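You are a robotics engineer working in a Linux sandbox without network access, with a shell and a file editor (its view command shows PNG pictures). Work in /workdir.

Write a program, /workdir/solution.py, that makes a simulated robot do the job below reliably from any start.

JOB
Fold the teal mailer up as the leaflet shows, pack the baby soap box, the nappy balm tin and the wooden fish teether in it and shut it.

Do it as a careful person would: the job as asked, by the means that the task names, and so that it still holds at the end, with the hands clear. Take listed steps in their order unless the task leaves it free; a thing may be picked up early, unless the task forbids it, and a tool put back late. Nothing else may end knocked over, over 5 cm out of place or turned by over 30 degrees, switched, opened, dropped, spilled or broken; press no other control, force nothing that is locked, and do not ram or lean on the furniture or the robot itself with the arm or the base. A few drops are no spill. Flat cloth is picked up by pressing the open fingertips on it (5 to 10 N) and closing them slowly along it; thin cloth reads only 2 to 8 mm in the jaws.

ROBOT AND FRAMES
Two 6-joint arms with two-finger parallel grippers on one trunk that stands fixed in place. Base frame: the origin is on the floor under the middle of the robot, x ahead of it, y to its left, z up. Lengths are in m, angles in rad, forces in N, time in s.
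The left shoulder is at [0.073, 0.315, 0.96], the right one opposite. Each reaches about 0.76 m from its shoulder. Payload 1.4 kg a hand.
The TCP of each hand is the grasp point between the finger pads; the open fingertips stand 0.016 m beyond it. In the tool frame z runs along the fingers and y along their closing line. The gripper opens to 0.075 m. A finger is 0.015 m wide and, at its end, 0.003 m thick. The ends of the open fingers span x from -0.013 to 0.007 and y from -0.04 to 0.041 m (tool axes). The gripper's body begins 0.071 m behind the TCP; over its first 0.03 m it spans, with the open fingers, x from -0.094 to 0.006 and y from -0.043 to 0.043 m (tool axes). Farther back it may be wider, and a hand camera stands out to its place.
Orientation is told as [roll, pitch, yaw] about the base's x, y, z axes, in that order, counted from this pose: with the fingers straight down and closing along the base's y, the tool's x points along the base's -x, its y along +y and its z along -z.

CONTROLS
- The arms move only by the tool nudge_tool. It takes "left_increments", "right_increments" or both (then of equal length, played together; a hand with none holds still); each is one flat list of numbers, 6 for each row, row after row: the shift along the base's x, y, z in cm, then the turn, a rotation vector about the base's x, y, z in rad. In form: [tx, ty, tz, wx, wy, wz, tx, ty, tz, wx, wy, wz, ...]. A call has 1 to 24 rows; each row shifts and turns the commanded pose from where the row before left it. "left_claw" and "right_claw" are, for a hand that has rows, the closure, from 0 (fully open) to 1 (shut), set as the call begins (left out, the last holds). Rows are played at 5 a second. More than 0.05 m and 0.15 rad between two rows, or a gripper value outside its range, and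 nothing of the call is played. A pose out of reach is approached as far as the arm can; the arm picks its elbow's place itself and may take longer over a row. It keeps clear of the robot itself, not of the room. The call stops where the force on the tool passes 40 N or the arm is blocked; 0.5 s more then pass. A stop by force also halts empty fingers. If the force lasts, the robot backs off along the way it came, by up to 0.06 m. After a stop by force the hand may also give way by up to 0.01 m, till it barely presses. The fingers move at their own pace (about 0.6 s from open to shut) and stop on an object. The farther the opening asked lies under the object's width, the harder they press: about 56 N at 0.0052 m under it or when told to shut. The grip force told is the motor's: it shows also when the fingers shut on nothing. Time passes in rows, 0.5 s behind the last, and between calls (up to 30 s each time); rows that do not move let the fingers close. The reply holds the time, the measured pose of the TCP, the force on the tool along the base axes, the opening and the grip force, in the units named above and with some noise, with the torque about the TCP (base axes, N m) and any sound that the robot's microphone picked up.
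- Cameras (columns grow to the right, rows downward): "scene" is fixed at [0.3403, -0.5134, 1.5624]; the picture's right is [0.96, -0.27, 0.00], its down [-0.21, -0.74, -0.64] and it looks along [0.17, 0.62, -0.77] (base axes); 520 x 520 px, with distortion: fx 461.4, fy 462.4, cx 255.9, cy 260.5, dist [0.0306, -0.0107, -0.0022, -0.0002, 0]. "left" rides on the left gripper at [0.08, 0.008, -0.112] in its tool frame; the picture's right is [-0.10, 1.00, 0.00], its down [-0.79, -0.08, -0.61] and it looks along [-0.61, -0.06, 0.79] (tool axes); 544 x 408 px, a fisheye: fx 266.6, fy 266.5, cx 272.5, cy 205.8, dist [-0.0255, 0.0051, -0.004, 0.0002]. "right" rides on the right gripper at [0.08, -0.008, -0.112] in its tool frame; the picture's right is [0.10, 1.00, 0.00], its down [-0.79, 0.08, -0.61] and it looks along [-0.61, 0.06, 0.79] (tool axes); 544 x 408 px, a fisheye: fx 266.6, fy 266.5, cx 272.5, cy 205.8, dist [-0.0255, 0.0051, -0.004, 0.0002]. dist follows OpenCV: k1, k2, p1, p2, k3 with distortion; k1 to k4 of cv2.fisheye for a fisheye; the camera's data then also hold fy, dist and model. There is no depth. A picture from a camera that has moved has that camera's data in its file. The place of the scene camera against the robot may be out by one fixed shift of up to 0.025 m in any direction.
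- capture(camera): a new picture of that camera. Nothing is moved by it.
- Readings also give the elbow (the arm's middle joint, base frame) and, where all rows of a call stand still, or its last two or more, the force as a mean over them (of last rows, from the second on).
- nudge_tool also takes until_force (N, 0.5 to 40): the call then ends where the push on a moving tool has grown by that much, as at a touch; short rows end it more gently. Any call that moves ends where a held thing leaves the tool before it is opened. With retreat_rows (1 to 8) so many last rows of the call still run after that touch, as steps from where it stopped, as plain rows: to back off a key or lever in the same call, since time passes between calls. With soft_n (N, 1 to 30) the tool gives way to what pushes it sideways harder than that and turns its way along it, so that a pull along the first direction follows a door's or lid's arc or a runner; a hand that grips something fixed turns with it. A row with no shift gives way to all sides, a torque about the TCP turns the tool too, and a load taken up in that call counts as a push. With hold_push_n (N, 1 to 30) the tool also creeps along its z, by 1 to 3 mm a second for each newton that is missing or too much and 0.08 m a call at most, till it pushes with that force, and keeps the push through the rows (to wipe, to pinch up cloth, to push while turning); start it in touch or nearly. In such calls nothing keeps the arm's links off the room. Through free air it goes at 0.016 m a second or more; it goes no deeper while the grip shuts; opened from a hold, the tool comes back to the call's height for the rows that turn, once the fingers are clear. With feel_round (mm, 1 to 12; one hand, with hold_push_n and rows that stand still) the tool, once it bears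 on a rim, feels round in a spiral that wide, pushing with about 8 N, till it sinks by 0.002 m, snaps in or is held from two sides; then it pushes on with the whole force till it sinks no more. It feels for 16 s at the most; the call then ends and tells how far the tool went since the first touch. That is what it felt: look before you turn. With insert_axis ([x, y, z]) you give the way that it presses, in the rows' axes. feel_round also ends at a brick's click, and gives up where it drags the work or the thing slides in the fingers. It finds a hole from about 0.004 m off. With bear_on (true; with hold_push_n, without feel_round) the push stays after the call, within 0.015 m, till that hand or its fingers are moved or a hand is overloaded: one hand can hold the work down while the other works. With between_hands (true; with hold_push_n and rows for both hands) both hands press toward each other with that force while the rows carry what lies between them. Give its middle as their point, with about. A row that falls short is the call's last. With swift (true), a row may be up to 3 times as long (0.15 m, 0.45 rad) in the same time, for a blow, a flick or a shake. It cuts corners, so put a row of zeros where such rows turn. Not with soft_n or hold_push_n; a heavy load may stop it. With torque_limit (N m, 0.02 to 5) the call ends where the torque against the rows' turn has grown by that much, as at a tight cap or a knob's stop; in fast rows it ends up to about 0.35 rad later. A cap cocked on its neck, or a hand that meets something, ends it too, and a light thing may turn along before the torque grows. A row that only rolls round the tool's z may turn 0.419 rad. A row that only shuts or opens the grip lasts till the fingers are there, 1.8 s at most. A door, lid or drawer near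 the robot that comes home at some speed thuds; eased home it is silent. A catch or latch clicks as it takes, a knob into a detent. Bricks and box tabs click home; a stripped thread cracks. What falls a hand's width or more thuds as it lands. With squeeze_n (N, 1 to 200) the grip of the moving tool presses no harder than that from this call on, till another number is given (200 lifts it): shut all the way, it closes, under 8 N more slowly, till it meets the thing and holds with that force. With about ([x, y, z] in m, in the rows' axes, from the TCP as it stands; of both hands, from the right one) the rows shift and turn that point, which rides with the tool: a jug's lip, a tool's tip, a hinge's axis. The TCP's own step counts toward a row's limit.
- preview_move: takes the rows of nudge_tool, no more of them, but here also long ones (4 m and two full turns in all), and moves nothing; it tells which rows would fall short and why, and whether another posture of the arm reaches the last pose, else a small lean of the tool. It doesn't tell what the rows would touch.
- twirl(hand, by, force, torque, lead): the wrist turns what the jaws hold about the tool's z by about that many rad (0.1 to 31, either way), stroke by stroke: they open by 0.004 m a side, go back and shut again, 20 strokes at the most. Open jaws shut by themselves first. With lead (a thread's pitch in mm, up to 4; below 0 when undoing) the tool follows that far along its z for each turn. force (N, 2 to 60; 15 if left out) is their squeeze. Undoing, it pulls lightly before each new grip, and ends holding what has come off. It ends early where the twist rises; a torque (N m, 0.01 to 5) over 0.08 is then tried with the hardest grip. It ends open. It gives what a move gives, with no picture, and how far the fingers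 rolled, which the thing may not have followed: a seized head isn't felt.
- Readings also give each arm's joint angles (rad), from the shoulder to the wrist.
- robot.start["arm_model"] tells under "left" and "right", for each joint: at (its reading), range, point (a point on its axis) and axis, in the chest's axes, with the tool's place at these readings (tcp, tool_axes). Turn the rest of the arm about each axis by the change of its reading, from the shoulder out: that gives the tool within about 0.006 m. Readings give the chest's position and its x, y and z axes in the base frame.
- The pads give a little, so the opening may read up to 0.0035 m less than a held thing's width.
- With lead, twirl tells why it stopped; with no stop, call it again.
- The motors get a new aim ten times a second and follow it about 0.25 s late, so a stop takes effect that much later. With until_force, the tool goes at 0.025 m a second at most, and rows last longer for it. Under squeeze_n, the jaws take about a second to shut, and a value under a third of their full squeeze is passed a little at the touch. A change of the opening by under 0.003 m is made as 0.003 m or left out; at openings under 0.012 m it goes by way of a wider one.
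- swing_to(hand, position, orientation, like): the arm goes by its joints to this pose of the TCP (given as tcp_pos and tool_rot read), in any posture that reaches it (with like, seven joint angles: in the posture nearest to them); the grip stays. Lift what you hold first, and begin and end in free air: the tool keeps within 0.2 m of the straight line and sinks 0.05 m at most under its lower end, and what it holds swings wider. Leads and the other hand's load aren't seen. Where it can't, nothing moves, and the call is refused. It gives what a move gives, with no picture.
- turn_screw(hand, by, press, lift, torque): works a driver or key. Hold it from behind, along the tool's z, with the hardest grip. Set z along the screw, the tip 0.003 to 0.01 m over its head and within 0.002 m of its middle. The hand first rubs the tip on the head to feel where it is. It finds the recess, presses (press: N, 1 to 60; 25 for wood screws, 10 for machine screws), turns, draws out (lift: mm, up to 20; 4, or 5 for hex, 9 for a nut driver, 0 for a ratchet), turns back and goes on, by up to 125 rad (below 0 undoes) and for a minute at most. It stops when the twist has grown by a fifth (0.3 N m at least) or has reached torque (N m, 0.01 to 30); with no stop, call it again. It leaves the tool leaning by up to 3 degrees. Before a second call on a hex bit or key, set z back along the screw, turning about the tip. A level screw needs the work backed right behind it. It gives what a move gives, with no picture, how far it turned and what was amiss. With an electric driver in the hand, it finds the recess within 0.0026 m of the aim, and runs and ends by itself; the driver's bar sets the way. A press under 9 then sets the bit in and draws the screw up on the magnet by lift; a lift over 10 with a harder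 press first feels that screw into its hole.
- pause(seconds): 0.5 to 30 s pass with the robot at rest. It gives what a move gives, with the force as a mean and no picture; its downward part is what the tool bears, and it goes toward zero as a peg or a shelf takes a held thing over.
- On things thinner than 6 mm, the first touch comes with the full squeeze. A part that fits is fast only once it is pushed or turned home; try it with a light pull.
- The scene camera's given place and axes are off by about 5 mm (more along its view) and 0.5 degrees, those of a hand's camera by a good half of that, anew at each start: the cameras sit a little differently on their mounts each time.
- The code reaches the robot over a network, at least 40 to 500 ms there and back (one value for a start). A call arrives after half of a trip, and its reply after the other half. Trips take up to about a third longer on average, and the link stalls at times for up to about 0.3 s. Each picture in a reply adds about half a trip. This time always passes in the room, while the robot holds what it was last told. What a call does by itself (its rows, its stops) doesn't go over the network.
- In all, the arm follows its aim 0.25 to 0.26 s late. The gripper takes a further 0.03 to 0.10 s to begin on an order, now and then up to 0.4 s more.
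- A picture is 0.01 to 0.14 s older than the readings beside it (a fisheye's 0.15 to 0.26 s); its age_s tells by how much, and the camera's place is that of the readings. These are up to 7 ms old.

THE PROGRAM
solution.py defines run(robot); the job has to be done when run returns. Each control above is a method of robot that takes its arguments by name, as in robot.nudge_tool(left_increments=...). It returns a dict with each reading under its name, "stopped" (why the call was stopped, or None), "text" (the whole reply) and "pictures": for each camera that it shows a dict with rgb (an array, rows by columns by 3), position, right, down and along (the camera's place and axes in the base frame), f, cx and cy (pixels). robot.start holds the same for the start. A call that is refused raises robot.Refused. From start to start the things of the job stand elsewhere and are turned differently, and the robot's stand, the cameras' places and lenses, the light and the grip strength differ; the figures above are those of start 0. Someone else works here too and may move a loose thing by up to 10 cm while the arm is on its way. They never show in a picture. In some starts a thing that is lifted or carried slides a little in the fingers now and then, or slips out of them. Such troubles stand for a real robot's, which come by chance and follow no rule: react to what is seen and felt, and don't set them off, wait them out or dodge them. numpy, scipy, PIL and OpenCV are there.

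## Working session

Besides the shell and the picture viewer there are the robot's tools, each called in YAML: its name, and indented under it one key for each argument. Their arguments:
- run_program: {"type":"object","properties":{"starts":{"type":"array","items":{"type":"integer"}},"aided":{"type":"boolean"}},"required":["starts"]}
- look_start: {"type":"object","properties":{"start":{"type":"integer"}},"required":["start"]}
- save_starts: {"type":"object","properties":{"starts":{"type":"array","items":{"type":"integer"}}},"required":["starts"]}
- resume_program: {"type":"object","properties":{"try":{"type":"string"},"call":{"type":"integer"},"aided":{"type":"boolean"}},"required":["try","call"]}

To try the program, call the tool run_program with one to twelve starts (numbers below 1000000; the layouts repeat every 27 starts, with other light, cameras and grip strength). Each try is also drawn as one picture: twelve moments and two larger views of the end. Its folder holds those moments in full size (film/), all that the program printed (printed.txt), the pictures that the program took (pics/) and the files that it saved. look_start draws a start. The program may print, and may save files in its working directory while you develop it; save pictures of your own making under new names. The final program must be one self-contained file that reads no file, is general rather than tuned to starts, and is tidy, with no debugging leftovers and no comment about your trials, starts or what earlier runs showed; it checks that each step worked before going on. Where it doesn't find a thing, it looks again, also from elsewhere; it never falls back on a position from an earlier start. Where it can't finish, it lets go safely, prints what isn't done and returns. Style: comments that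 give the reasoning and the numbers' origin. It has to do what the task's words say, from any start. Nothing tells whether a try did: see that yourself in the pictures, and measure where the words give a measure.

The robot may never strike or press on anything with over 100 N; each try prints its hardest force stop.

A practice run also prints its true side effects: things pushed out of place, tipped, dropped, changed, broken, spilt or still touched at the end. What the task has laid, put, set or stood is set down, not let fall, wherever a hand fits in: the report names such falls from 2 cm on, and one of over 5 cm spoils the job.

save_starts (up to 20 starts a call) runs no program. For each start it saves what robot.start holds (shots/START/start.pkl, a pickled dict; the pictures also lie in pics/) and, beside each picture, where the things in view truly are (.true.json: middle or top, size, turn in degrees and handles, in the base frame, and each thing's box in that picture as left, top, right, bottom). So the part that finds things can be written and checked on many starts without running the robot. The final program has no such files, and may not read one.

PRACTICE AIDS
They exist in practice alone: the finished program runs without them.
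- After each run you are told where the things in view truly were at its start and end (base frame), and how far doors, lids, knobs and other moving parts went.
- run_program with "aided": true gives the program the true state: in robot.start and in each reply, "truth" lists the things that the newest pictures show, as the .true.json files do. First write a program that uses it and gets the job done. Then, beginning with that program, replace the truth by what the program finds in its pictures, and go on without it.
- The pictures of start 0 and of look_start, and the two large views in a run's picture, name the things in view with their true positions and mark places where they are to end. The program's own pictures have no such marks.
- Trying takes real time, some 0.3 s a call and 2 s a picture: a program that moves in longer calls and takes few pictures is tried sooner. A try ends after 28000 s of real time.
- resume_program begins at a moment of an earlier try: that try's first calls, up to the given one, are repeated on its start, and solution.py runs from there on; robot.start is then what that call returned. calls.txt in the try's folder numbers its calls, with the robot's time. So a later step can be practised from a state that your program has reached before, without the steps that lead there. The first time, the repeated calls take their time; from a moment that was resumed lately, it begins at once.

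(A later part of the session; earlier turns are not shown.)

run_program:
  starts: [46,49,53,45,30,40,33,37]
  aided: true

```text
start 46: the program ran to its end; ended at 210 s after 126 calls; force stops 0; side effects: none; picture: runs/132_start46/film.png
truly, at the start (base frame, m): teal mailer middle [0.481, 0.026, 0.741], turned -105.0 degrees; baby soap box middle [0.497, 0.361, 0.749], turned 148.0 degrees; teal mailer inside top [0.485, 0.025, 0.743], turned -105.0 degrees; nappy balm tin middle [0.611, 0.461, 0.749], turned -26.0 degrees; wooden fish teether middle [0.422, -0.323, 0.749], turned -154.0 degrees; teal mailer right front ear middle [0.371, -0.073, 0.741], turned to -0.0 degrees (shut 90.0, open 0.0); teal mailer right outer wall middle [0.448, -0.102, 0.741], turned to -0.0 degrees (shut 90.0, open 0.0); teal mailer right wall top middle [0.44, -0.133, 0.741], turned to 0.0 degrees (shut 90.0, open 0.0); teal mailer right inner wall middle [0.432, -0.164, 0.741], turned to 0.0 degrees (shut 90.0, open 0.0); teal mailer front wall middle [0.401, 0.047, 0.741], turned to 0.0 degrees (shut 90.0, open 0.0); teal mailer right back ear middle [0.529, -0.114, 0.741], turned to 0.0 degrees (shut 90.0, open 0.0); teal mailer back wall middle [0.562, 0.005, 0.741], turned to -0.0 degrees (shut 90.0, open 0.0); teal mailer left front ear middle [0.434, 0.166, 0.741], turned to -0.0 degrees (shut 90.0, open 0.0); teal mailer right lid wing middle [0.612, -0.125, 0.741], turned to 0.0 degrees (shut 90.0, open 0.0); teal mailer left outer wall middle [0.515, 0.154, 0.741], turned to -0.0 degrees (shut 90.0, open 0.0); teal mailer lid middle [0.64, -0.015, 0.741], turned to -0.0 degrees (shut 90.0, open 0.0)
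truly, at the end (base frame, m): teal mailer middle [0.413, 0.004, 0.742], turned -88.0 degrees; baby soap box middle [0.497, 0.361, 0.749], turned 148.0 degrees; teal mailer inside top [0.417, 0.004, 0.743], turned -88.0 degrees; nappy balm tin middle [0.611, 0.461, 0.749], turned -26.0 degrees; wooden fish teether middle [0.578, -0.303, 0.749], turned -179.0 degrees; teal mailer right front ear middle [0.335, -0.123, 0.742], turned to 0.0 degrees (shut 90.0, open 0.0); teal mailer left outer wall middle [0.408, 0.136, 0.742], turned to -0.0 degrees (shut 90.0, open 0.0); teal mailer left wall top middle [0.407, 0.168, 0.742], turned to 0.2 degrees (shut 90.0, open 0.0); teal mailer left front ear middle [0.327, 0.124, 0.742], turned to 0.0 degrees (shut 90.0, open 0.0); teal mailer right outer wall middle [0.417, -0.129, 0.742], turned to -0.0 degrees (shut 90.0, open 0.0); teal mailer right wall top middle [0.418, -0.161, 0.742], turned to 0.5 degrees (shut 90.0, open 0.0); teal mailer left inner wall middle [0.406, 0.2, 0.742], turned to 0.1 degrees (shut 90.0, open 0.0); teal mailer right inner wall middle [0.42, -0.193, 0.742], turned to 0.0 degrees (shut 90.0, open 0.0); teal mailer left back ear middle [0.49, 0.13, 0.742], turned to 0.1 degrees (shut 90.0, open 0.0); teal mailer right back ear middle [0.499, -0.117, 0.742], turned to 0.0 degrees (shut 90.0, open 0.0); teal mailer front wall middle [0.33, 0.001, 0.742], turned to 0.1 degrees (shut 90.0, open 0.0)
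truly, parts that move: teal mailer right front ear turns from 90 (shut) to 0 (open) degrees: -0 at the start, -0 to -0 on the way, 0 at the end; teal mailer right outer wall turns from 90 (shut) to 0 (open) degrees: -0 at the start, -0 to -0 on the way, -0 at the end; teal mailer right wall top turns from 90 (shut) to 0 (open) degrees: 0 at the start, 0 to 0.5 on the way, 0.5 at the end; teal mailer right inner wall turns from 90 (shut) to 0 (open) degrees: 0 at the start, 0 to 0 on the way, 0 at the end; teal mailer front wall turns from 90 (shut) to 0 (open) degrees: 0 at the start, 0 to 0.1 on the way, 0.1 at the end; teal mailer right back ear turns from 90 (shut) to 0 (open) degrees: 0 at the start, 0 to 0 on the way, 0 at the end; teal mailer back wall turns from 90 (shut) to 0 (open) degrees: -0 at the start, -0 to -0 on the way, 0 at the end; teal mailer left front ear turns from 90 (shut) to 0 (open) degrees: -0 at the start, -0 to -0 on the way, 0 at the end
ok 126

start 49: the program ran to its end; ended at 272 s after 171 calls; force stops 0; side effects: none; picture: runs/132_start49/film.png
truly, at the start (base frame, m): teal mailer middle [0.54, 0.063, 0.741], turned 55.0 degrees; baby soap box middle [0.569, 0.444, 0.749], turned -104.0 degrees; teal mailer inside top [0.536, 0.065, 0.743], turned 55.0 degrees; nappy balm tin middle [0.513, 0.359, 0.749], turned -179.0 degrees; wooden fish teether middle [0.523, -0.408, 0.749], turned -141.0 degrees; teal mailer left lid wing middle [0.34, 0.064, 0.741], turned to 0.0 degrees (shut 90.0, open 0.0); teal mailer left back ear middle [0.402, 0.008, 0.741], turned to 0.0 degrees (shut 90.0, open 0.0); teal mailer left inner wall middle [0.427, -0.098, 0.741], turned to 0.0 degrees (shut 90.0,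 open 0.0); teal mailer left wall top middle [0.445, -0.072, 0.741], turned to 0.0 degrees (shut 90.0, open 0.0); teal mailer left outer wall middle [0.464, -0.046, 0.741], turned to -0.0 degrees (shut 90.0, open 0.0); teal mailer lid middle [0.405, 0.157, 0.741], turned to -0.0 degrees (shut 90.0, open 0.0); teal mailer back wall middle [0.471, 0.11, 0.741], turned to -0.0 degrees (shut 90.0, open 0.0); teal mailer tuck flap middle [0.341, 0.201, 0.741], turned to -0.0 degrees (shut 90.0, open 0.0); teal mailer left front ear middle [0.536, -0.085, 0.741], turned to -0.0 degrees (shut 90.0, open 0.0); teal mailer front wall middle [0.607, 0.015, 0.741], turned to 0.0 degrees (shut 90.0, open 0.0); teal mailer right lid wing middle [0.469, 0.25, 0.741], turned to 0.0 degrees (shut 90.0, open 0.0)
truly, at the end (base frame, m): teal mailer middle [0.406, 0.004, 0.741], turned -90.0 degrees; baby soap box middle [0.569, 0.444, 0.749], turned -104.0 degrees; teal mailer inside top [0.41, 0.004, 0.743], turned -90.0 degrees; nappy balm tin middle [0.513, 0.359, 0.749], turned -179.0 degrees; wooden fish teether middle [0.523, -0.408, 0.749], turned -141.0 degrees; teal mailer left outer wall middle [0.407, 0.137, 0.742], turned to 0.0 degrees (shut 90.0, open 0.0); teal mailer left front ear middle [0.325, 0.128, 0.742], turned to 0.4 degrees (shut 90.0, open 0.0); teal mailer right outer wall middle [0.405, -0.128, 0.742], turned to 0.0 degrees (shut 90.0, open 0.0); teal mailer left wall top middle [0.407, 0.169, 0.742], turned to -0.0 degrees (shut 90.0, open 0.0); teal mailer right wall top middle [0.405, -0.161, 0.742], turned to 0.1 degrees (shut 90.0, open 0.0); teal mailer right front ear middle [0.323, -0.119, 0.742], turned to 0.1 degrees (shut 90.0, open 0.0);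 teal mailer left inner wall middle [0.407, 0.201, 0.742], turned to -0.0 degrees (shut 90.0, open 0.0); teal mailer right inner wall middle [0.405, -0.192, 0.742], turned to 0.0 degrees (shut 90.0, open 0.0); teal mailer left back ear middle [0.489, 0.127, 0.741], turned to -0.0 degrees (shut 90.0, open 0.0); teal mailer right back ear middle [0.487, -0.12, 0.742], turned to 0.2 degrees (shut 90.0, open 0.0); teal mailer front wall middle [0.323, 0.005, 0.742], turned to 0.1 degrees (shut 90.0, open 0.0)
truly, parts that move: teal mailer left lid wing turns from 90 (shut) to 0 (open) degrees: 0 at the start, 0 to 0.6 on the way, 0 at the end; teal mailer left back ear turns from 90 (shut) to 0 (open) degrees: 0 at the start, 0 to 0.2 on the way, -0 at the end; teal mailer left inner wall turns from 90 (shut) to 0 (open) degrees: 0 at the start, 0 to 0 on the way, -0 at the end; teal mailer left wall top turns from 90 (shut) to 0 (open) degrees: 0 at the start, 0 to 0 on the way, -0 at the end; teal mailer left outer wall turns from 90 (shut) to 0 (open) degrees: -0 at the start, -0 to 0.2 on the way, 0 at the end; teal mailer lid turns from 90 (shut) to 0 (open) degrees: -0 at the start, -0 to -0 on the way, 0 at the end; teal mailer back wall turns from 90 (shut) to 0 (open) degrees: -0 at the start, -0 to -0 on the way, 0 at the end; teal mailer tuck flap turns from 90 (shut) to 0 (open) degrees: -0 at the start, -0 to 0.3 on the way, 0.3 at the end
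ok 171

start 53: the program ran to its end; ended at 273 s after 182 calls; force stops 0; side effects: none; picture: runs/132_start53/film.png
truly, at the start (base frame, m): teal mailer middle [0.521, -0.086, 0.741], turned 139.0 degrees; baby soap box middle [0.484, 0.229, 0.749], turned -114.0 degrees; teal mailer inside top [0.519, -0.089, 0.743], turned 139.0 degrees; nappy balm tin middle [0.578, 0.209, 0.749], turned -11.0 degrees; wooden fish teether middle [0.479, -0.567, 0.749], turned -28.0 degrees; teal mailer right lid wing middle [0.327, -0.136, 0.741], turned to 0.0 degrees (shut 90.0, open 0.0); teal mailer tuck flap middle [0.362, -0.269, 0.741], turned to -0.0 degrees (shut 90.0, open 0.0); teal mailer lid middle [0.413, -0.21, 0.741], turned to -0.0 degrees (shut 90.0, open 0.0); teal mailer right back ear middle [0.374, -0.066, 0.741], turned to 0.0 degrees (shut 90.0, open 0.0); teal mailer back wall middle [0.466, -0.149, 0.741], turned to -0.0 degrees (shut 90.0, open 0.0); teal mailer right outer wall middle [0.421, 0.001, 0.741], turned to -0.0 degrees (shut 90.0, open 0.0); teal mailer right wall top middle [0.397, 0.022, 0.741], turned to 0.0 degrees (shut 90.0, open 0.0); teal mailer right inner wall middle [0.373, 0.043, 0.741], turned to 0.0 degrees (shut 90.0, open 0.0); teal mailer left lid wing middle [0.498, -0.285, 0.741], turned to 0.0 degrees (shut 90.0, open 0.0); teal mailer left back ear middle [0.561, -0.229, 0.741], turned to 0.0 degrees (shut 90.0, open 0.0); teal mailer right front ear middle [0.482, 0.057, 0.741], turned to -0.0 degrees (shut 90.0, open 0.0)
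truly, at the end (base frame, m): teal mailer middle [0.405, 0.002, 0.742], turned -90.0 degrees; baby soap box middle [0.544, 0.31, 0.749], turned -180.0 degrees; teal mailer inside top [0.409, 0.002, 0.743], turned -90.0 degrees; nappy balm tin middle [0.454, 0.369, 0.749], turned -11.0 degrees; wooden fish teether middle [0.479, -0.567, 0.749], turned -28.0 degrees; teal mailer left outer wall middle [0.405, 0.135, 0.741], turned to -0.0 degrees (shut 90.0, open 0.0); teal mailer right outer wall middle [0.406, -0.13, 0.742], turned to 0.0 degrees (shut 90.0, open 0.0); teal mailer left wall top middle [0.405, 0.167, 0.742], turned to 0.2 degrees (shut 90.0, open 0.0); teal mailer right wall top middle [0.406, -0.163, 0.742], turned to -0.0 degrees (shut 90.0, open 0.0); teal mailer left inner wall middle [0.405, 0.199, 0.742], turned to 0.0 degrees (shut 90.0, open 0.0); teal mailer right front ear middle [0.324, -0.121, 0.742], turned to 0.3 degrees (shut 90.0, open 0.0); teal mailer left front ear middle [0.324, 0.126, 0.742], turned to 0.1 degrees (shut 90.0, open 0.0); teal mailer right inner wall middle [0.406, -0.194, 0.742], turned to -0.0 degrees (shut 90.0, open 0.0); teal mailer left back ear middle [0.487, 0.126, 0.742], turned to 0.4 degrees (shut 90.0, open 0.0); teal mailer right back ear middle [0.487, -0.121, 0.741], turned to -0.0 degrees (shut 90.0, open 0.0); teal mailer front wall middle [0.323, 0.002, 0.742], turned to 0.1 degrees (shut 90.0, open 0.0)
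truly, parts that move: teal mailer right lid wing turns from 90 (shut) to 0 (open) degrees: 0 at the start, 0 to 1 on the way, 1 at the end; teal mailer tuck flap turns from 90 (shut) to 0 (open) degrees: -0 at the start, -0 to 0.3 on the way, 0.3 at the end; teal mailer lid turns from 90 (shut) to 0 (open) degrees: -0 at the start, -0 to -0 on the way, 0 at the end; teal mailer right back ear turns from 90 (shut) to 0 (open) degrees: 0 at the start, -0.1 to 0.9 on the way, -0 at the end; teal mailer back wall turns from 90 (shut) to 0 (open) degrees: -0 at the start, -0 to -0 on the way, 0 at the end; teal mailer right outer wall turns from 90 (shut) to 0 (open) degrees: -0 at the start, -0.1 to 0.1 on the way, 0 at the end; teal mailer right wall top turns from 90 (shut) to 0 (open) degrees: 0 at the start, 0 to 0 on the way, -0 at the end; teal mailer right inner wall turns from 90 (shut) to 0 (open) degrees: 0 at the start, 0 to 0 on the way, -0 at the end
ok 182

start 45: the program ran to its end; ended at 227 s after 157 calls; force stops 0; side effects: none; picture: runs/132_start45/film.png
truly, at the start (base frame, m): teal mailer middle [0.563, 0.039, 0.741], turned 81.0 degrees; baby soap box middle [0.508, 0.395, 0.749], turned -120.0 degrees; teal mailer inside top [0.559, 0.039, 0.743], turned 81.0 degrees; nappy balm tin middle [0.363, 0.484, 0.749], turned -72.0 degrees; wooden fish teether middle [0.442, -0.382, 0.749], turned 17.0 degrees; teal mailer left lid wing middle [0.383, -0.049, 0.741], turned to 0.0 degrees (shut 90.0, open 0.0); teal mailer tuck flap middle [0.323, 0.075, 0.741], turned to -0.0 degrees (shut 90.0, open 0.0); teal mailer lid middle [0.4, 0.063, 0.741], turned to -0.0 degrees (shut 90.0, open 0.0); teal mailer left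 back ear middle [0.464, -0.071, 0.741], turned to 0.0 degrees (shut 90.0, open 0.0); teal mailer back wall middle [0.48, 0.051, 0.741], turned to -0.0 degrees (shut 90.0, open 0.0); teal mailer right lid wing middle [0.416, 0.175, 0.741], turned to 0.0 degrees (shut 90.0, open 0.0); teal mailer left outer wall middle [0.543, -0.092, 0.741], turned to -0.0 degrees (shut 90.0, open 0.0); teal mailer left wall top middle [0.538, -0.124, 0.741], turned to 0.0 degrees (shut 90.0, open 0.0); teal mailer left inner wall middle [0.534, -0.156, 0.741], turned to 0.0 degrees (shut 90.0, open 0.0); teal mailer right back ear middle [0.5, 0.173, 0.741], turned to 0.0 degrees (shut 90.0, open 0.0); teal mailer left front ear middle [0.625, -0.096, 0.741], turned to -0.0 degrees (shut 90.0, open 0.0)
truly, at the end (base frame, m): teal mailer middle [0.412, 0.0, 0.742], turned -90.0 degrees; baby soap box middle [0.508, 0.395, 0.749], turned -120.0 degrees; teal mailer inside top [0.416, 0.0, 0.743], turned -90.0 degrees; nappy balm tin middle [0.363, 0.484, 0.749], turned -72.0 degrees; wooden fish teether middle [0.442, -0.382, 0.749], turned 17.0 degrees; teal mailer right outer wall middle [0.413, -0.133, 0.742], turned to 0.0 degrees (shut 90.0, open 0.0); teal mailer left outer wall middle [0.411, 0.132, 0.742], turned to 0.0 degrees (shut 90.0, open 0.0); teal mailer right front ear middle [0.331, -0.124, 0.742], turned to 0.4 degrees (shut 90.0, open 0.0); teal mailer left wall top middle [0.411, 0.165, 0.742], turned to 0.0 degrees (shut 90.0, open 0.0); teal mailer right wall top middle [0.413, -0.165, 0.742], turned to 0.1 degrees (shut 90.0, open 0.0); teal mailer left front ear middle [0.329, 0.123, 0.742], turned to 0.1 degrees (shut 90.0, open 0.0); teal mailer left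 inner wall middle [0.41, 0.196, 0.742], turned to 0.0 degrees (shut 90.0, open 0.0); teal mailer right inner wall middle [0.414, -0.197, 0.742], turned to 0.1 degrees (shut 90.0, open 0.0); teal mailer left back ear middle [0.493, 0.124, 0.742], turned to 0.0 degrees (shut 90.0, open 0.0); teal mailer right back ear middle [0.495, -0.123, 0.742], turned to 0.4 degrees (shut 90.0, open 0.0); teal mailer front wall middle [0.329, -0.001, 0.742], turned to 0.1 degrees (shut 90.0, open 0.0)
truly, parts that move: teal mailer left lid wing turns from 90 (shut) to 0 (open) degrees: 0 at the start, 0 to 0.6 on the way, 0.6 at the end; teal mailer tuck flap turns from 90 (shut) to 0 (open) degrees: -0 at the start, -0 to 0.3 on the way, 0.3 at the end; teal mailer lid turns from 90 (shut) to 0 (open) degrees: -0 at the start, -0 to -0 on the way, 0 at the end; teal mailer left back ear turns from 90 (shut) to 0 (open) degrees: 0 at the start, 0 to 0.4 on the way, 0 at the end; teal mailer back wall turns from 90 (shut) to 0 (open) degrees: -0 at the start, -0 to -0 on the way, -0 at the end; teal mailer right lid wing turns from 90 (shut) to 0 (open) degrees: 0 at the start, 0 to 0.4 on the way, 0.4 at the end; teal mailer left outer wall turns from 90 (shut) to 0 (open) degrees: -0 at the start, -0 to 0.1 on the way, 0 at the end; teal mailer left wall top turns from 90 (shut) to 0 (open) degrees: 0 at the start, 0 to 0 on the way, 0 at the end
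ok 157

start 30: the program ran to its end; ended at 210 s after 140 calls; force stops 0; side effects: none; picture: runs/132_start30/film.png
truly, at the start (base frame, m): teal mailer middle [0.425, -0.005, 0.741], turned -33.0 degrees; baby soap box middle [0.639, 0.298, 0.749], turned 55.0 degrees; teal mailer inside top [0.427, -0.002, 0.743], turned -33.0 degrees; nappy balm tin middle [0.313, 0.283, 0.749], turned 126.0 degrees; wooden fish teether middle [0.446, -0.379, 0.749], turned -23.0 degrees; teal mailer front wall middle [0.38, -0.074, 0.741], turned to 0.0 degrees (shut 90.0, open 0.0); teal mailer left front ear middle [0.277, -0.005, 0.741], turned to -0.0 degrees (shut 90.0, open 0.0); teal mailer left inner wall middle [0.26, 0.103, 0.741], turned to 0.0 degrees (shut 90.0, open 0.0); teal mailer left wall top middle [0.287, 0.085, 0.741], turned to 0.0 degrees (shut 90.0, open 0.0); teal mailer left back ear middle [0.366, 0.131, 0.741], turned to 0.0 degrees (shut 90.0, open 0.0); teal mailer left outer wall middle [0.314, 0.068, 0.741], turned to -0.0 degrees (shut 90.0, open 0.0); teal mailer right front ear middle [0.484, -0.141, 0.741], turned to -0.0 degrees (shut 90.0, open 0.0); teal mailer left lid wing middle [0.421, 0.195, 0.741], turned to 0.0 degrees (shut 90.0, open 0.0); teal mailer right outer wall middle [0.536, -0.077, 0.741], turned to -0.0 degrees (shut 90.0, open 0.0); teal mailer back wall middle [0.47, 0.065, 0.741], turned to -0.0 degrees (shut 90.0, open 0.0); teal mailer right wall top middle [0.563, -0.095, 0.741], turned to 0.0 degrees (shut 90.0, open 0.0)
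truly, at the end (base frame, m): teal mailer middle [0.389, 0.002, 0.742], turned -89.0 degrees; baby soap box middle [0.424, 0.385, 0.749], turned 0.0 degrees; teal mailer inside top [0.393, 0.002, 0.743], turned -89.0 degrees; nappy balm tin middle [0.513, 0.325, 0.749], turned 67.0 degrees; wooden fish teether middle [0.446, -0.379, 0.749], turned -23.0 degrees; teal mailer left outer wall middle [0.387, 0.134, 0.742], turned to 0.0 degrees (shut 90.0, open 0.0); teal mailer left wall top middle [0.386, 0.166, 0.742], turned to 0.0 degrees (shut 90.0, open 0.0); teal mailer right outer wall middle [0.39, -0.131, 0.742], turned to -0.0 degrees (shut 90.0, open 0.0); teal mailer right wall top middle [0.391, -0.163, 0.742], turned to 0.1 degrees (shut 90.0, open 0.0); teal mailer left inner wall middle [0.386, 0.198, 0.742], turned to -0.0 degrees (shut 90.0, open 0.0); teal mailer right inner wall middle [0.391, -0.195, 0.742], turned to 0.0 degrees (shut 90.0, open 0.0); teal mailer left front ear middle [0.305, 0.124, 0.742], turned to 0.0 degrees (shut 90.0, open 0.0); teal mailer right front ear middle [0.309, -0.123, 0.742], turned to 0.1 degrees (shut 90.0, open 0.0); teal mailer left back ear middle [0.469, 0.126, 0.741], turned to -0.0 degrees (shut 90.0, open 0.0); teal mailer right back ear middle [0.472, -0.121, 0.742], turned to 0.1 degrees (shut 90.0, open 0.0); teal mailer front wall middle [0.306, 0.0, 0.742], turned to 0.1 degrees (shut 90.0, open 0.0)
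truly, parts that move: teal mailer front wall turns from 90 (shut) to 0 (open) degrees: 0 at the start, 0 to 0.1 on the way, 0.1 at the end; teal mailer left front ear turns from 90 (shut) to 0 (open) degrees: -0 at the start, -0 to -0 on the way, 0 at the end; teal mailer left inner wall turns from 90 (shut) to 0 (open) degrees: 0 at the start, 0 to 0 on the way, -0 at the end; teal mailer left wall top turns from 90 (shut) to 0 (open) degrees: 0 at the start, 0 to 0 on the way, 0 at the end; teal mailer left back ear turns from 90 (shut) to 0 (open) degrees: 0 at the start, 0 to 0.1 on the way, -0 at the end; teal mailer left outer wall turns from 90 (shut) to 0 (open) degrees: -0 at the start, -0 to -0 on the way, 0 at the end; teal mailer right front ear turns from 90 (shut) to 0 (open) degrees: -0 at the start, -0 to 0.1 on the way, 0.1 at the end; teal mailer left lid wing turns from 90 (shut) to 0 (open) degrees: 0 at the start, 0 to 0.1 on the way, 0 at the end
ok 140

start 40: the program ran to its end; ended at 253 s after 155 calls; force stops 0; side effects: none; picture: runs/132_start40/film.png
truly, at the start (base frame, m): teal mailer middle [0.377, 0.026, 0.741], turned -56.0 degrees; baby soap box middle [0.519, 0.36, 0.749], turned 94.0 degrees; teal mailer inside top [0.38, 0.029, 0.743], turned -56.0 degrees; nappy balm tin middle [0.491, 0.491, 0.749], turned -19.0 degrees; wooden fish teether middle [0.653, -0.179, 0.749], turned -90.0 degrees; teal mailer right front ear middle [0.378, -0.122, 0.741], turned to -0.0 degrees (shut 90.0, open 0.0); teal mailer right inner wall middle [0.486, -0.137, 0.741], turned to 0.0 degrees (shut 90.0, open 0.0); teal mailer left inner wall middle [0.267, 0.19, 0.741], turned to 0.0 degrees (shut 90.0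, open 0.0); teal mailer right wall top middle [0.469, -0.11, 0.741], turned to 0.0 degrees (shut 90.0, open 0.0); teal mailer right outer wall middle [0.451, -0.084, 0.741], turned to -0.0 degrees (shut 90.0, open 0.0); teal mailer left wall top middle [0.285, 0.163, 0.741], turned to 0.0 degrees (shut 90.0, open 0.0); teal mailer left back ear middle [0.376, 0.175, 0.741], turned to 0.0 degrees (shut 90.0, open 0.0); teal mailer front wall middle [0.308, -0.02, 0.741], turned to -0.0 degrees (shut 90.0, open 0.0); teal mailer left lid wing middle [0.451, 0.212, 0.741], turned to 0.0 degrees (shut 90.0, open 0.0); teal mailer left outer wall middle [0.303, 0.136, 0.741], turned to -0.0 degrees (shut 90.0, open 0.0)
truly, at the end (base frame, m): teal mailer middle [0.382, 0.006, 0.742], turned -89.0 degrees; baby soap box middle [0.519, 0.36, 0.749], turned 94.0 degrees; teal mailer inside top [0.386, 0.006, 0.743], turned -89.0 degrees; nappy balm tin middle [0.491, 0.491, 0.749], turned -19.0 degrees; wooden fish teether middle [0.589, -0.3, 0.749], turned -175.0 degrees; teal mailer left outer wall middle [0.38, 0.138, 0.742], turned to 0.0 degrees (shut 90.0, open 0.0); teal mailer right outer wall middle [0.383, -0.127, 0.742], turned to -0.0 degrees (shut 90.0, open 0.0); teal mailer left wall top middle [0.38, 0.171, 0.742], turned to 0.0 degrees (shut 90.0, open 0.0); teal mailer right wall top middle [0.384, -0.159, 0.742], turned to 0.3 degrees (shut 90.0, open 0.0); teal mailer right inner wall middle [0.384, -0.191, 0.742], turned to 0.1 degrees (shut 90.0, open 0.0); teal mailer left inner wall middle [0.379, 0.202, 0.742], turned to 0.0 degrees (shut 90.0, open 0.0); teal mailer left front ear middle [0.298, 0.128, 0.742], turned to 0.0 degrees (shut 90.0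, open 0.0); teal mailer right front ear middle [0.302, -0.119, 0.742], turned to 0.0 degrees (shut 90.0, open 0.0); teal mailer left back ear middle [0.462, 0.13, 0.742], turned to 0.0 degrees (shut 90.0, open 0.0); teal mailer right back ear middle [0.465, -0.117, 0.742], turned to 0.1 degrees (shut 90.0, open 0.0); teal mailer front wall middle [0.299, 0.005, 0.742], turned to 0.2 degrees (shut 90.0, open 0.0)
truly, parts that move: teal mailer right front ear turns from 90 (shut) to 0 (open) degrees: -0 at the start, -0 to -0 on the way, 0 at the end; teal mailer right inner wall turns from 90 (shut) to 0 (open) degrees: 0 at the start, 0 to 0.1 on the way, 0.1 at the end; teal mailer left inner wall turns from 90 (shut) to 0 (open) degrees: 0 at the start, 0 to 0 on the way, 0 at the end; teal mailer right wall top turns from 90 (shut) to 0 (open) degrees: 0 at the start, 0 to 0.3 on the way, 0.3 at the end; teal mailer right outer wall turns from 90 (shut) to 0 (open) degrees: -0 at the start, -0 to -0 on the way, -0 at the end; teal mailer left wall top turns from 90 (shut) to 0 (open) degrees: 0 at the start, 0 to 0 on the way, 0 at the end; teal mailer left back ear turns from 90 (shut) to 0 (open) degrees: 0 at the start, 0 to 0.1 on the way, 0 at the end; teal mailer front wall turns from 90 (shut) to 0 (open) degrees: -0 at the start, -0 to 0.2 on the way, 0.2 at the end
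ok 155

start 33: the program ran to its end; ended at 207 s after 122 calls; force stops 0; side effects: none; picture: runs/132_start33/film.png
truly, at the start (base frame, m): teal mailer middle [0.453, -0.017, 0.741], turned -160.0 degrees; baby soap box middle [0.32, 0.226, 0.749], turned 64.0 degrees; teal mailer inside top [0.454, -0.02, 0.743], turned -160.0 degrees; nappy balm tin middle [0.415, 0.417, 0.749], turned 52.0 degrees; wooden fish teether middle [0.505, -0.428, 0.749], turned -23.0 degrees; teal mailer right wall top middle [0.297, -0.072, 0.741], turned to 0.0 degrees (shut 90.0, open 0.0); teal mailer right inner wall middle [0.268, -0.082, 0.741], turned to 0.0 degrees (shut 90.0, open 0.0); teal mailer right outer wall middle [0.328, -0.061, 0.741], turned to -0.0 degrees (shut 90.0, open 0.0); teal mailer right back ear middle [0.364, -0.135, 0.741], turned to 0.0 degrees (shut 90.0, open 0.0); teal mailer right front ear middle [0.309, 0.019, 0.741], turned to -0.0 degrees (shut 90.0, open 0.0); teal mailer right lid wing middle [0.401, -0.21, 0.741], turned to 0.0 degrees (shut 90.0, open 0.0); teal mailer back wall middle [0.481, -0.095, 0.741], turned to -0.0 degrees (shut 90.0, open 0.0); teal mailer front wall middle [0.425, 0.061, 0.741], turned to 0.0 degrees (shut 90.0, open 0.0); teal mailer lid middle [0.508, -0.172, 0.741], turned to -0.0 degrees (shut 90.0, open 0.0); teal mailer tuck flap middle [0.534, -0.245, 0.741], turned to -0.0 degrees (shut 90.0, open 0.0); teal mailer left front ear middle [0.542, 0.102, 0.741], turned to -0.0 degrees (shut 90.0, open 0.0)
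truly, at the end (base frame, m): teal mailer middle [0.375, 0.001, 0.742], turned -91.0 degrees; baby soap box middle [0.555, 0.311, 0.749], turned 1.0 degrees; teal mailer inside top [0.379, 0.001, 0.743], turned -91.0 degrees; nappy balm tin middle [0.415, 0.417, 0.749], turned 52.0 degrees; wooden fish teether middle [0.505, -0.428, 0.749], turned -23.0 degrees; teal mailer right outer wall middle [0.373, -0.132, 0.742], turned to 0.0 degrees (shut 90.0, open 0.0); teal mailer left outer wall middle [0.376, 0.133, 0.742], turned to -0.0 degrees (shut 90.0, open 0.0); teal mailer right wall top middle [0.373, -0.164, 0.742], turned to -0.0 degrees (shut 90.0, open 0.0); teal mailer left wall top middle [0.376, 0.166, 0.742], turned to 0.1 degrees (shut 90.0, open 0.0); teal mailer right inner wall middle [0.373, -0.196, 0.742], turned to -0.0 degrees (shut 90.0, open 0.0); teal mailer left inner wall middle [0.377, 0.198, 0.742], turned to -0.0 degrees (shut 90.0, open 0.0); teal mailer left front ear middle [0.294, 0.125, 0.742], turned to 0.1 degrees (shut 90.0, open 0.0); teal mailer right front ear middle [0.292, -0.122, 0.742], turned to 0.1 degrees (shut 90.0, open 0.0); teal mailer right back ear middle [0.455, -0.123, 0.742], turned to 0.0 degrees (shut 90.0, open 0.0); teal mailer left back ear middle [0.458, 0.124, 0.742], turned to 0.1 degrees (shut 90.0, open 0.0); teal mailer front wall middle [0.292, 0.002, 0.742], turned to 0.1 degrees (shut 90.0, open 0.0)
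truly, parts that move: teal mailer right wall top turns from 90 (shut) to 0 (open) degrees: 0 at the start, 0 to 0 on the way, -0 at the end; teal mailer right inner wall turns from 90 (shut) to 0 (open) degrees: 0 at the start, 0 to 0 on the way, -0 at the end; teal mailer right outer wall turns from 90 (shut) to 0 (open) degrees: -0 at the start, -0 to 0.1 on the way, 0 at the end; teal mailer right back ear turns from 90 (shut) to 0 (open) degrees: 0 at the start, -0.1 to 0.2 on the way, 0 at the end; teal mailer right front ear turns from 90 (shut) to 0 (open) degrees: -0 at the start, -0 to 0.1 on the way, 0.1 at the end; teal mailer right lid wing turns from 90 (shut) to 0 (open) degrees: 0 at the start, 0 to 0.4 on the way, 0.4 at the end; teal mailer back wall turns from 90 (shut) to 0 (open) degrees: -0 at the start, -0 to -0 on the way, 0 at the end; teal mailer front wall turns from 90 (shut) to 0 (open) degrees: 0 at the start, 0 to 0.1 on the way, 0.1 at the end
ok 122

start 37: the program ran to its end; ended at 192 s after 123 calls; force stops 0; side effects: none; picture: runs/132_start37/film.png
truly, at the start (base frame, m): teal mailer middle [0.413, -0.011, 0.741], turned -132.0 degrees; baby soap box middle [0.349, 0.245, 0.749], turned 103.0 degrees; teal mailer inside top [0.416, -0.014, 0.743], turned -132.0 degrees; nappy balm tin middle [0.468, 0.4, 0.749], turned -142.0 degrees; wooden fish teether middle [0.498, -0.398, 0.749], turned -164.0 degrees; teal mailer right outer wall middle [0.323, -0.109, 0.741], turned to -0.0 degrees (shut 90.0, open 0.0); teal mailer right wall top middle [0.302, -0.133, 0.741], turned to 0.0 degrees (shut 90.0, open 0.0); teal mailer right front ear middle [0.269, -0.047, 0.741], turned to -0.0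 degrees (shut 90.0, open 0.0); teal mailer right inner wall middle [0.28, -0.156, 0.741], turned to 0.0 degrees (shut 90.0, open 0.0); teal mailer left front ear middle [0.436, 0.135, 0.741], turned to -0.0 degrees (shut 90.0, open 0.0); teal mailer right back ear middle [0.39, -0.157, 0.741], turned to 0.0 degrees (shut 90.0, open 0.0); teal mailer front wall middle [0.352, 0.045, 0.741], turned to 0.0 degrees (shut 90.0, open 0.0); teal mailer back wall middle [0.474, -0.067, 0.741], turned to -0.0 degrees (shut 90.0, open 0.0); teal mailer left outer wall middle [0.502, 0.087, 0.741], turned to -0.0 degrees (shut 90.0, open 0.0); teal mailer right lid wing middle [0.458, -0.206, 0.741], turned to 0.0 degrees (shut 90.0, open 0.0); teal mailer left wall top middle [0.524, 0.111, 0.741], turned to 0.0 degrees (shut 90.0, open 0.0)
truly, at the end (base frame, m): teal mailer middle [0.389, 0.001, 0.742], turned -89.0 degrees; baby soap box middle [0.574, 0.313, 0.749], turned -180.0 degrees; teal mailer inside top [0.393, 0.001, 0.743], turned -89.0 degrees; nappy balm tin middle [0.468, 0.4, 0.749], turned -142.0 degrees; wooden fish teether middle [0.498, -0.398, 0.749], turned -164.0 degrees; teal mailer right outer wall middle [0.392, -0.132, 0.742], turned to 0.0 degrees (shut 90.0, open 0.0); teal mailer left outer wall middle [0.386, 0.133, 0.742], turned to -0.0 degrees (shut 90.0, open 0.0); teal mailer left wall top middle [0.385, 0.166, 0.742], turned to 0.1 degrees (shut 90.0, open 0.0); teal mailer right wall top middle [0.393, -0.164, 0.742], turned to -0.0 degrees (shut 90.0, open 0.0); teal mailer left inner wall middle [0.384, 0.197, 0.742], turned to 0.0 degrees (shut 90.0, open 0.0); teal mailer right inner wall middle [0.394, -0.196, 0.742], turned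 to -0.0 degrees (shut 90.0, open 0.0); teal mailer right front ear middle [0.311, -0.125, 0.742], turned to 0.0 degrees (shut 90.0, open 0.0); teal mailer left front ear middle [0.305, 0.122, 0.742], turned to 0.1 degrees (shut 90.0, open 0.0); teal mailer left back ear middle [0.468, 0.126, 0.742], turned to 0.1 degrees (shut 90.0, open 0.0); teal mailer right back ear middle [0.474, -0.121, 0.742], turned to 0.0 degrees (shut 90.0, open 0.0); teal mailer front wall middle [0.306, -0.001, 0.742], turned to 0.1 degrees (shut 90.0, open 0.0)
truly, parts that move: teal mailer right outer wall turns from 90 (shut) to 0 (open) degrees: -0 at the start, -0 to -0 on the way, 0 at the end; teal mailer right wall top turns from 90 (shut) to 0 (open) degrees: 0 at the start, 0 to 0 on the way, -0 at the end; teal mailer right front ear turns from 90 (shut) to 0 (open) degrees: -0 at the start, -0 to -0 on the way, 0 at the end; teal mailer right inner wall turns from 90 (shut) to 0 (open) degrees: 0 at the start, 0 to 0 on the way, -0 at the end; teal mailer left front ear turns from 90 (shut) to 0 (open) degrees: -0 at the start, -0 to 0.1 on the way, 0.1 at the end; teal mailer right back ear turns from 90 (shut) to 0 (open) degrees: 0 at the start, 0 to 0.1 on the way, 0 at the end; teal mailer front wall turns from 90 (shut) to 0 (open) degrees: 0 at the start, 0 to 0.1 on the way, 0.1 at the end; teal mailer back wall turns from 90 (shut) to 0 (open) degrees: -0 at the start, -0 to -0 on the way, 0 at the end
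ok 123
```

```bash
cd /workdir && for f in runs/132_start*/log.txt; do echo $f; awk '/==== slide_blank/{p=1} /==== lift_wing/{p=0} p && /sight/{sub(/.*mid/,""); printf "%s |", $0}' $f; echo; grep -E "PRINT|!" $f; done
```

```text
runs/132_start30/log.txt
 [440.  32.] yaw -33.2 | [440.  32.] yaw -33.2 | [429.  11.] yaw -74.4 | [425.   1.] yaw -89.5 |
PRINT ok 140
runs/132_start33/log.txt
 [477. -59.] yaw -160.4 | [477. -59.] yaw -160.4 | [445. -24.] yaw -127.6 | [428.   1.] yaw -90.4 |
PRINT ok 122
runs/132_start37/log.txt
 [433. -45.] yaw -132.8 | [433. -45.] yaw -132.8 | [413.  -6.] yaw -95.0 | [422.  -2.] yaw -88.9 |
PRINT ok 123
runs/132_start40/log.txt
 [410.  48.] yaw -56.5 | [410.  48.] yaw -56.5 | [421.   7.] yaw -85.1 | [422.   3.] yaw -89.5 |
PRINT ok 155
runs/132_start45/log.txt
 [516.  44.] yaw 81.3 | [493.  34.] yaw 42.9 | [471.  27.] yaw 11.8 | [460.  16.] yaw -19.6 | [463.   4.] yaw -55.1 | [455.  -1.] yaw -89.7 |
PRINT ok 157
runs/132_start46/log.txt
 [526.   9.] yaw -105.0 | [526.   9.] yaw -105.0 | [453.   1.] yaw -93.2 | [459.   1.] yaw -88.2 |
PRINT ok 126
runs/132_start49/log.txt
 [508.  85.] yaw 54.6 | [495.  59.] yaw 25.2 | [477.  41.] yaw 3.0 | [472.  26.] yaw -15.9 | [458.  13.] yaw -42.8 | [456.   2.] yaw -80.7 | [456.   0.] yaw -91.0 |
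PRINT ok 171
runs/132_start53/log.txt
 [ 481. -123.] yaw 138.9 | [ 481. -123.] yaw 138.9 | [465. -88.] yaw 166.8 | [448. -59.] yaw -170.2 | [447. -28.] yaw -138.8 | [443.  -2.] yaw -98.6 | [439.   0.] yaw -89.8 |
PRINT ok 182
```

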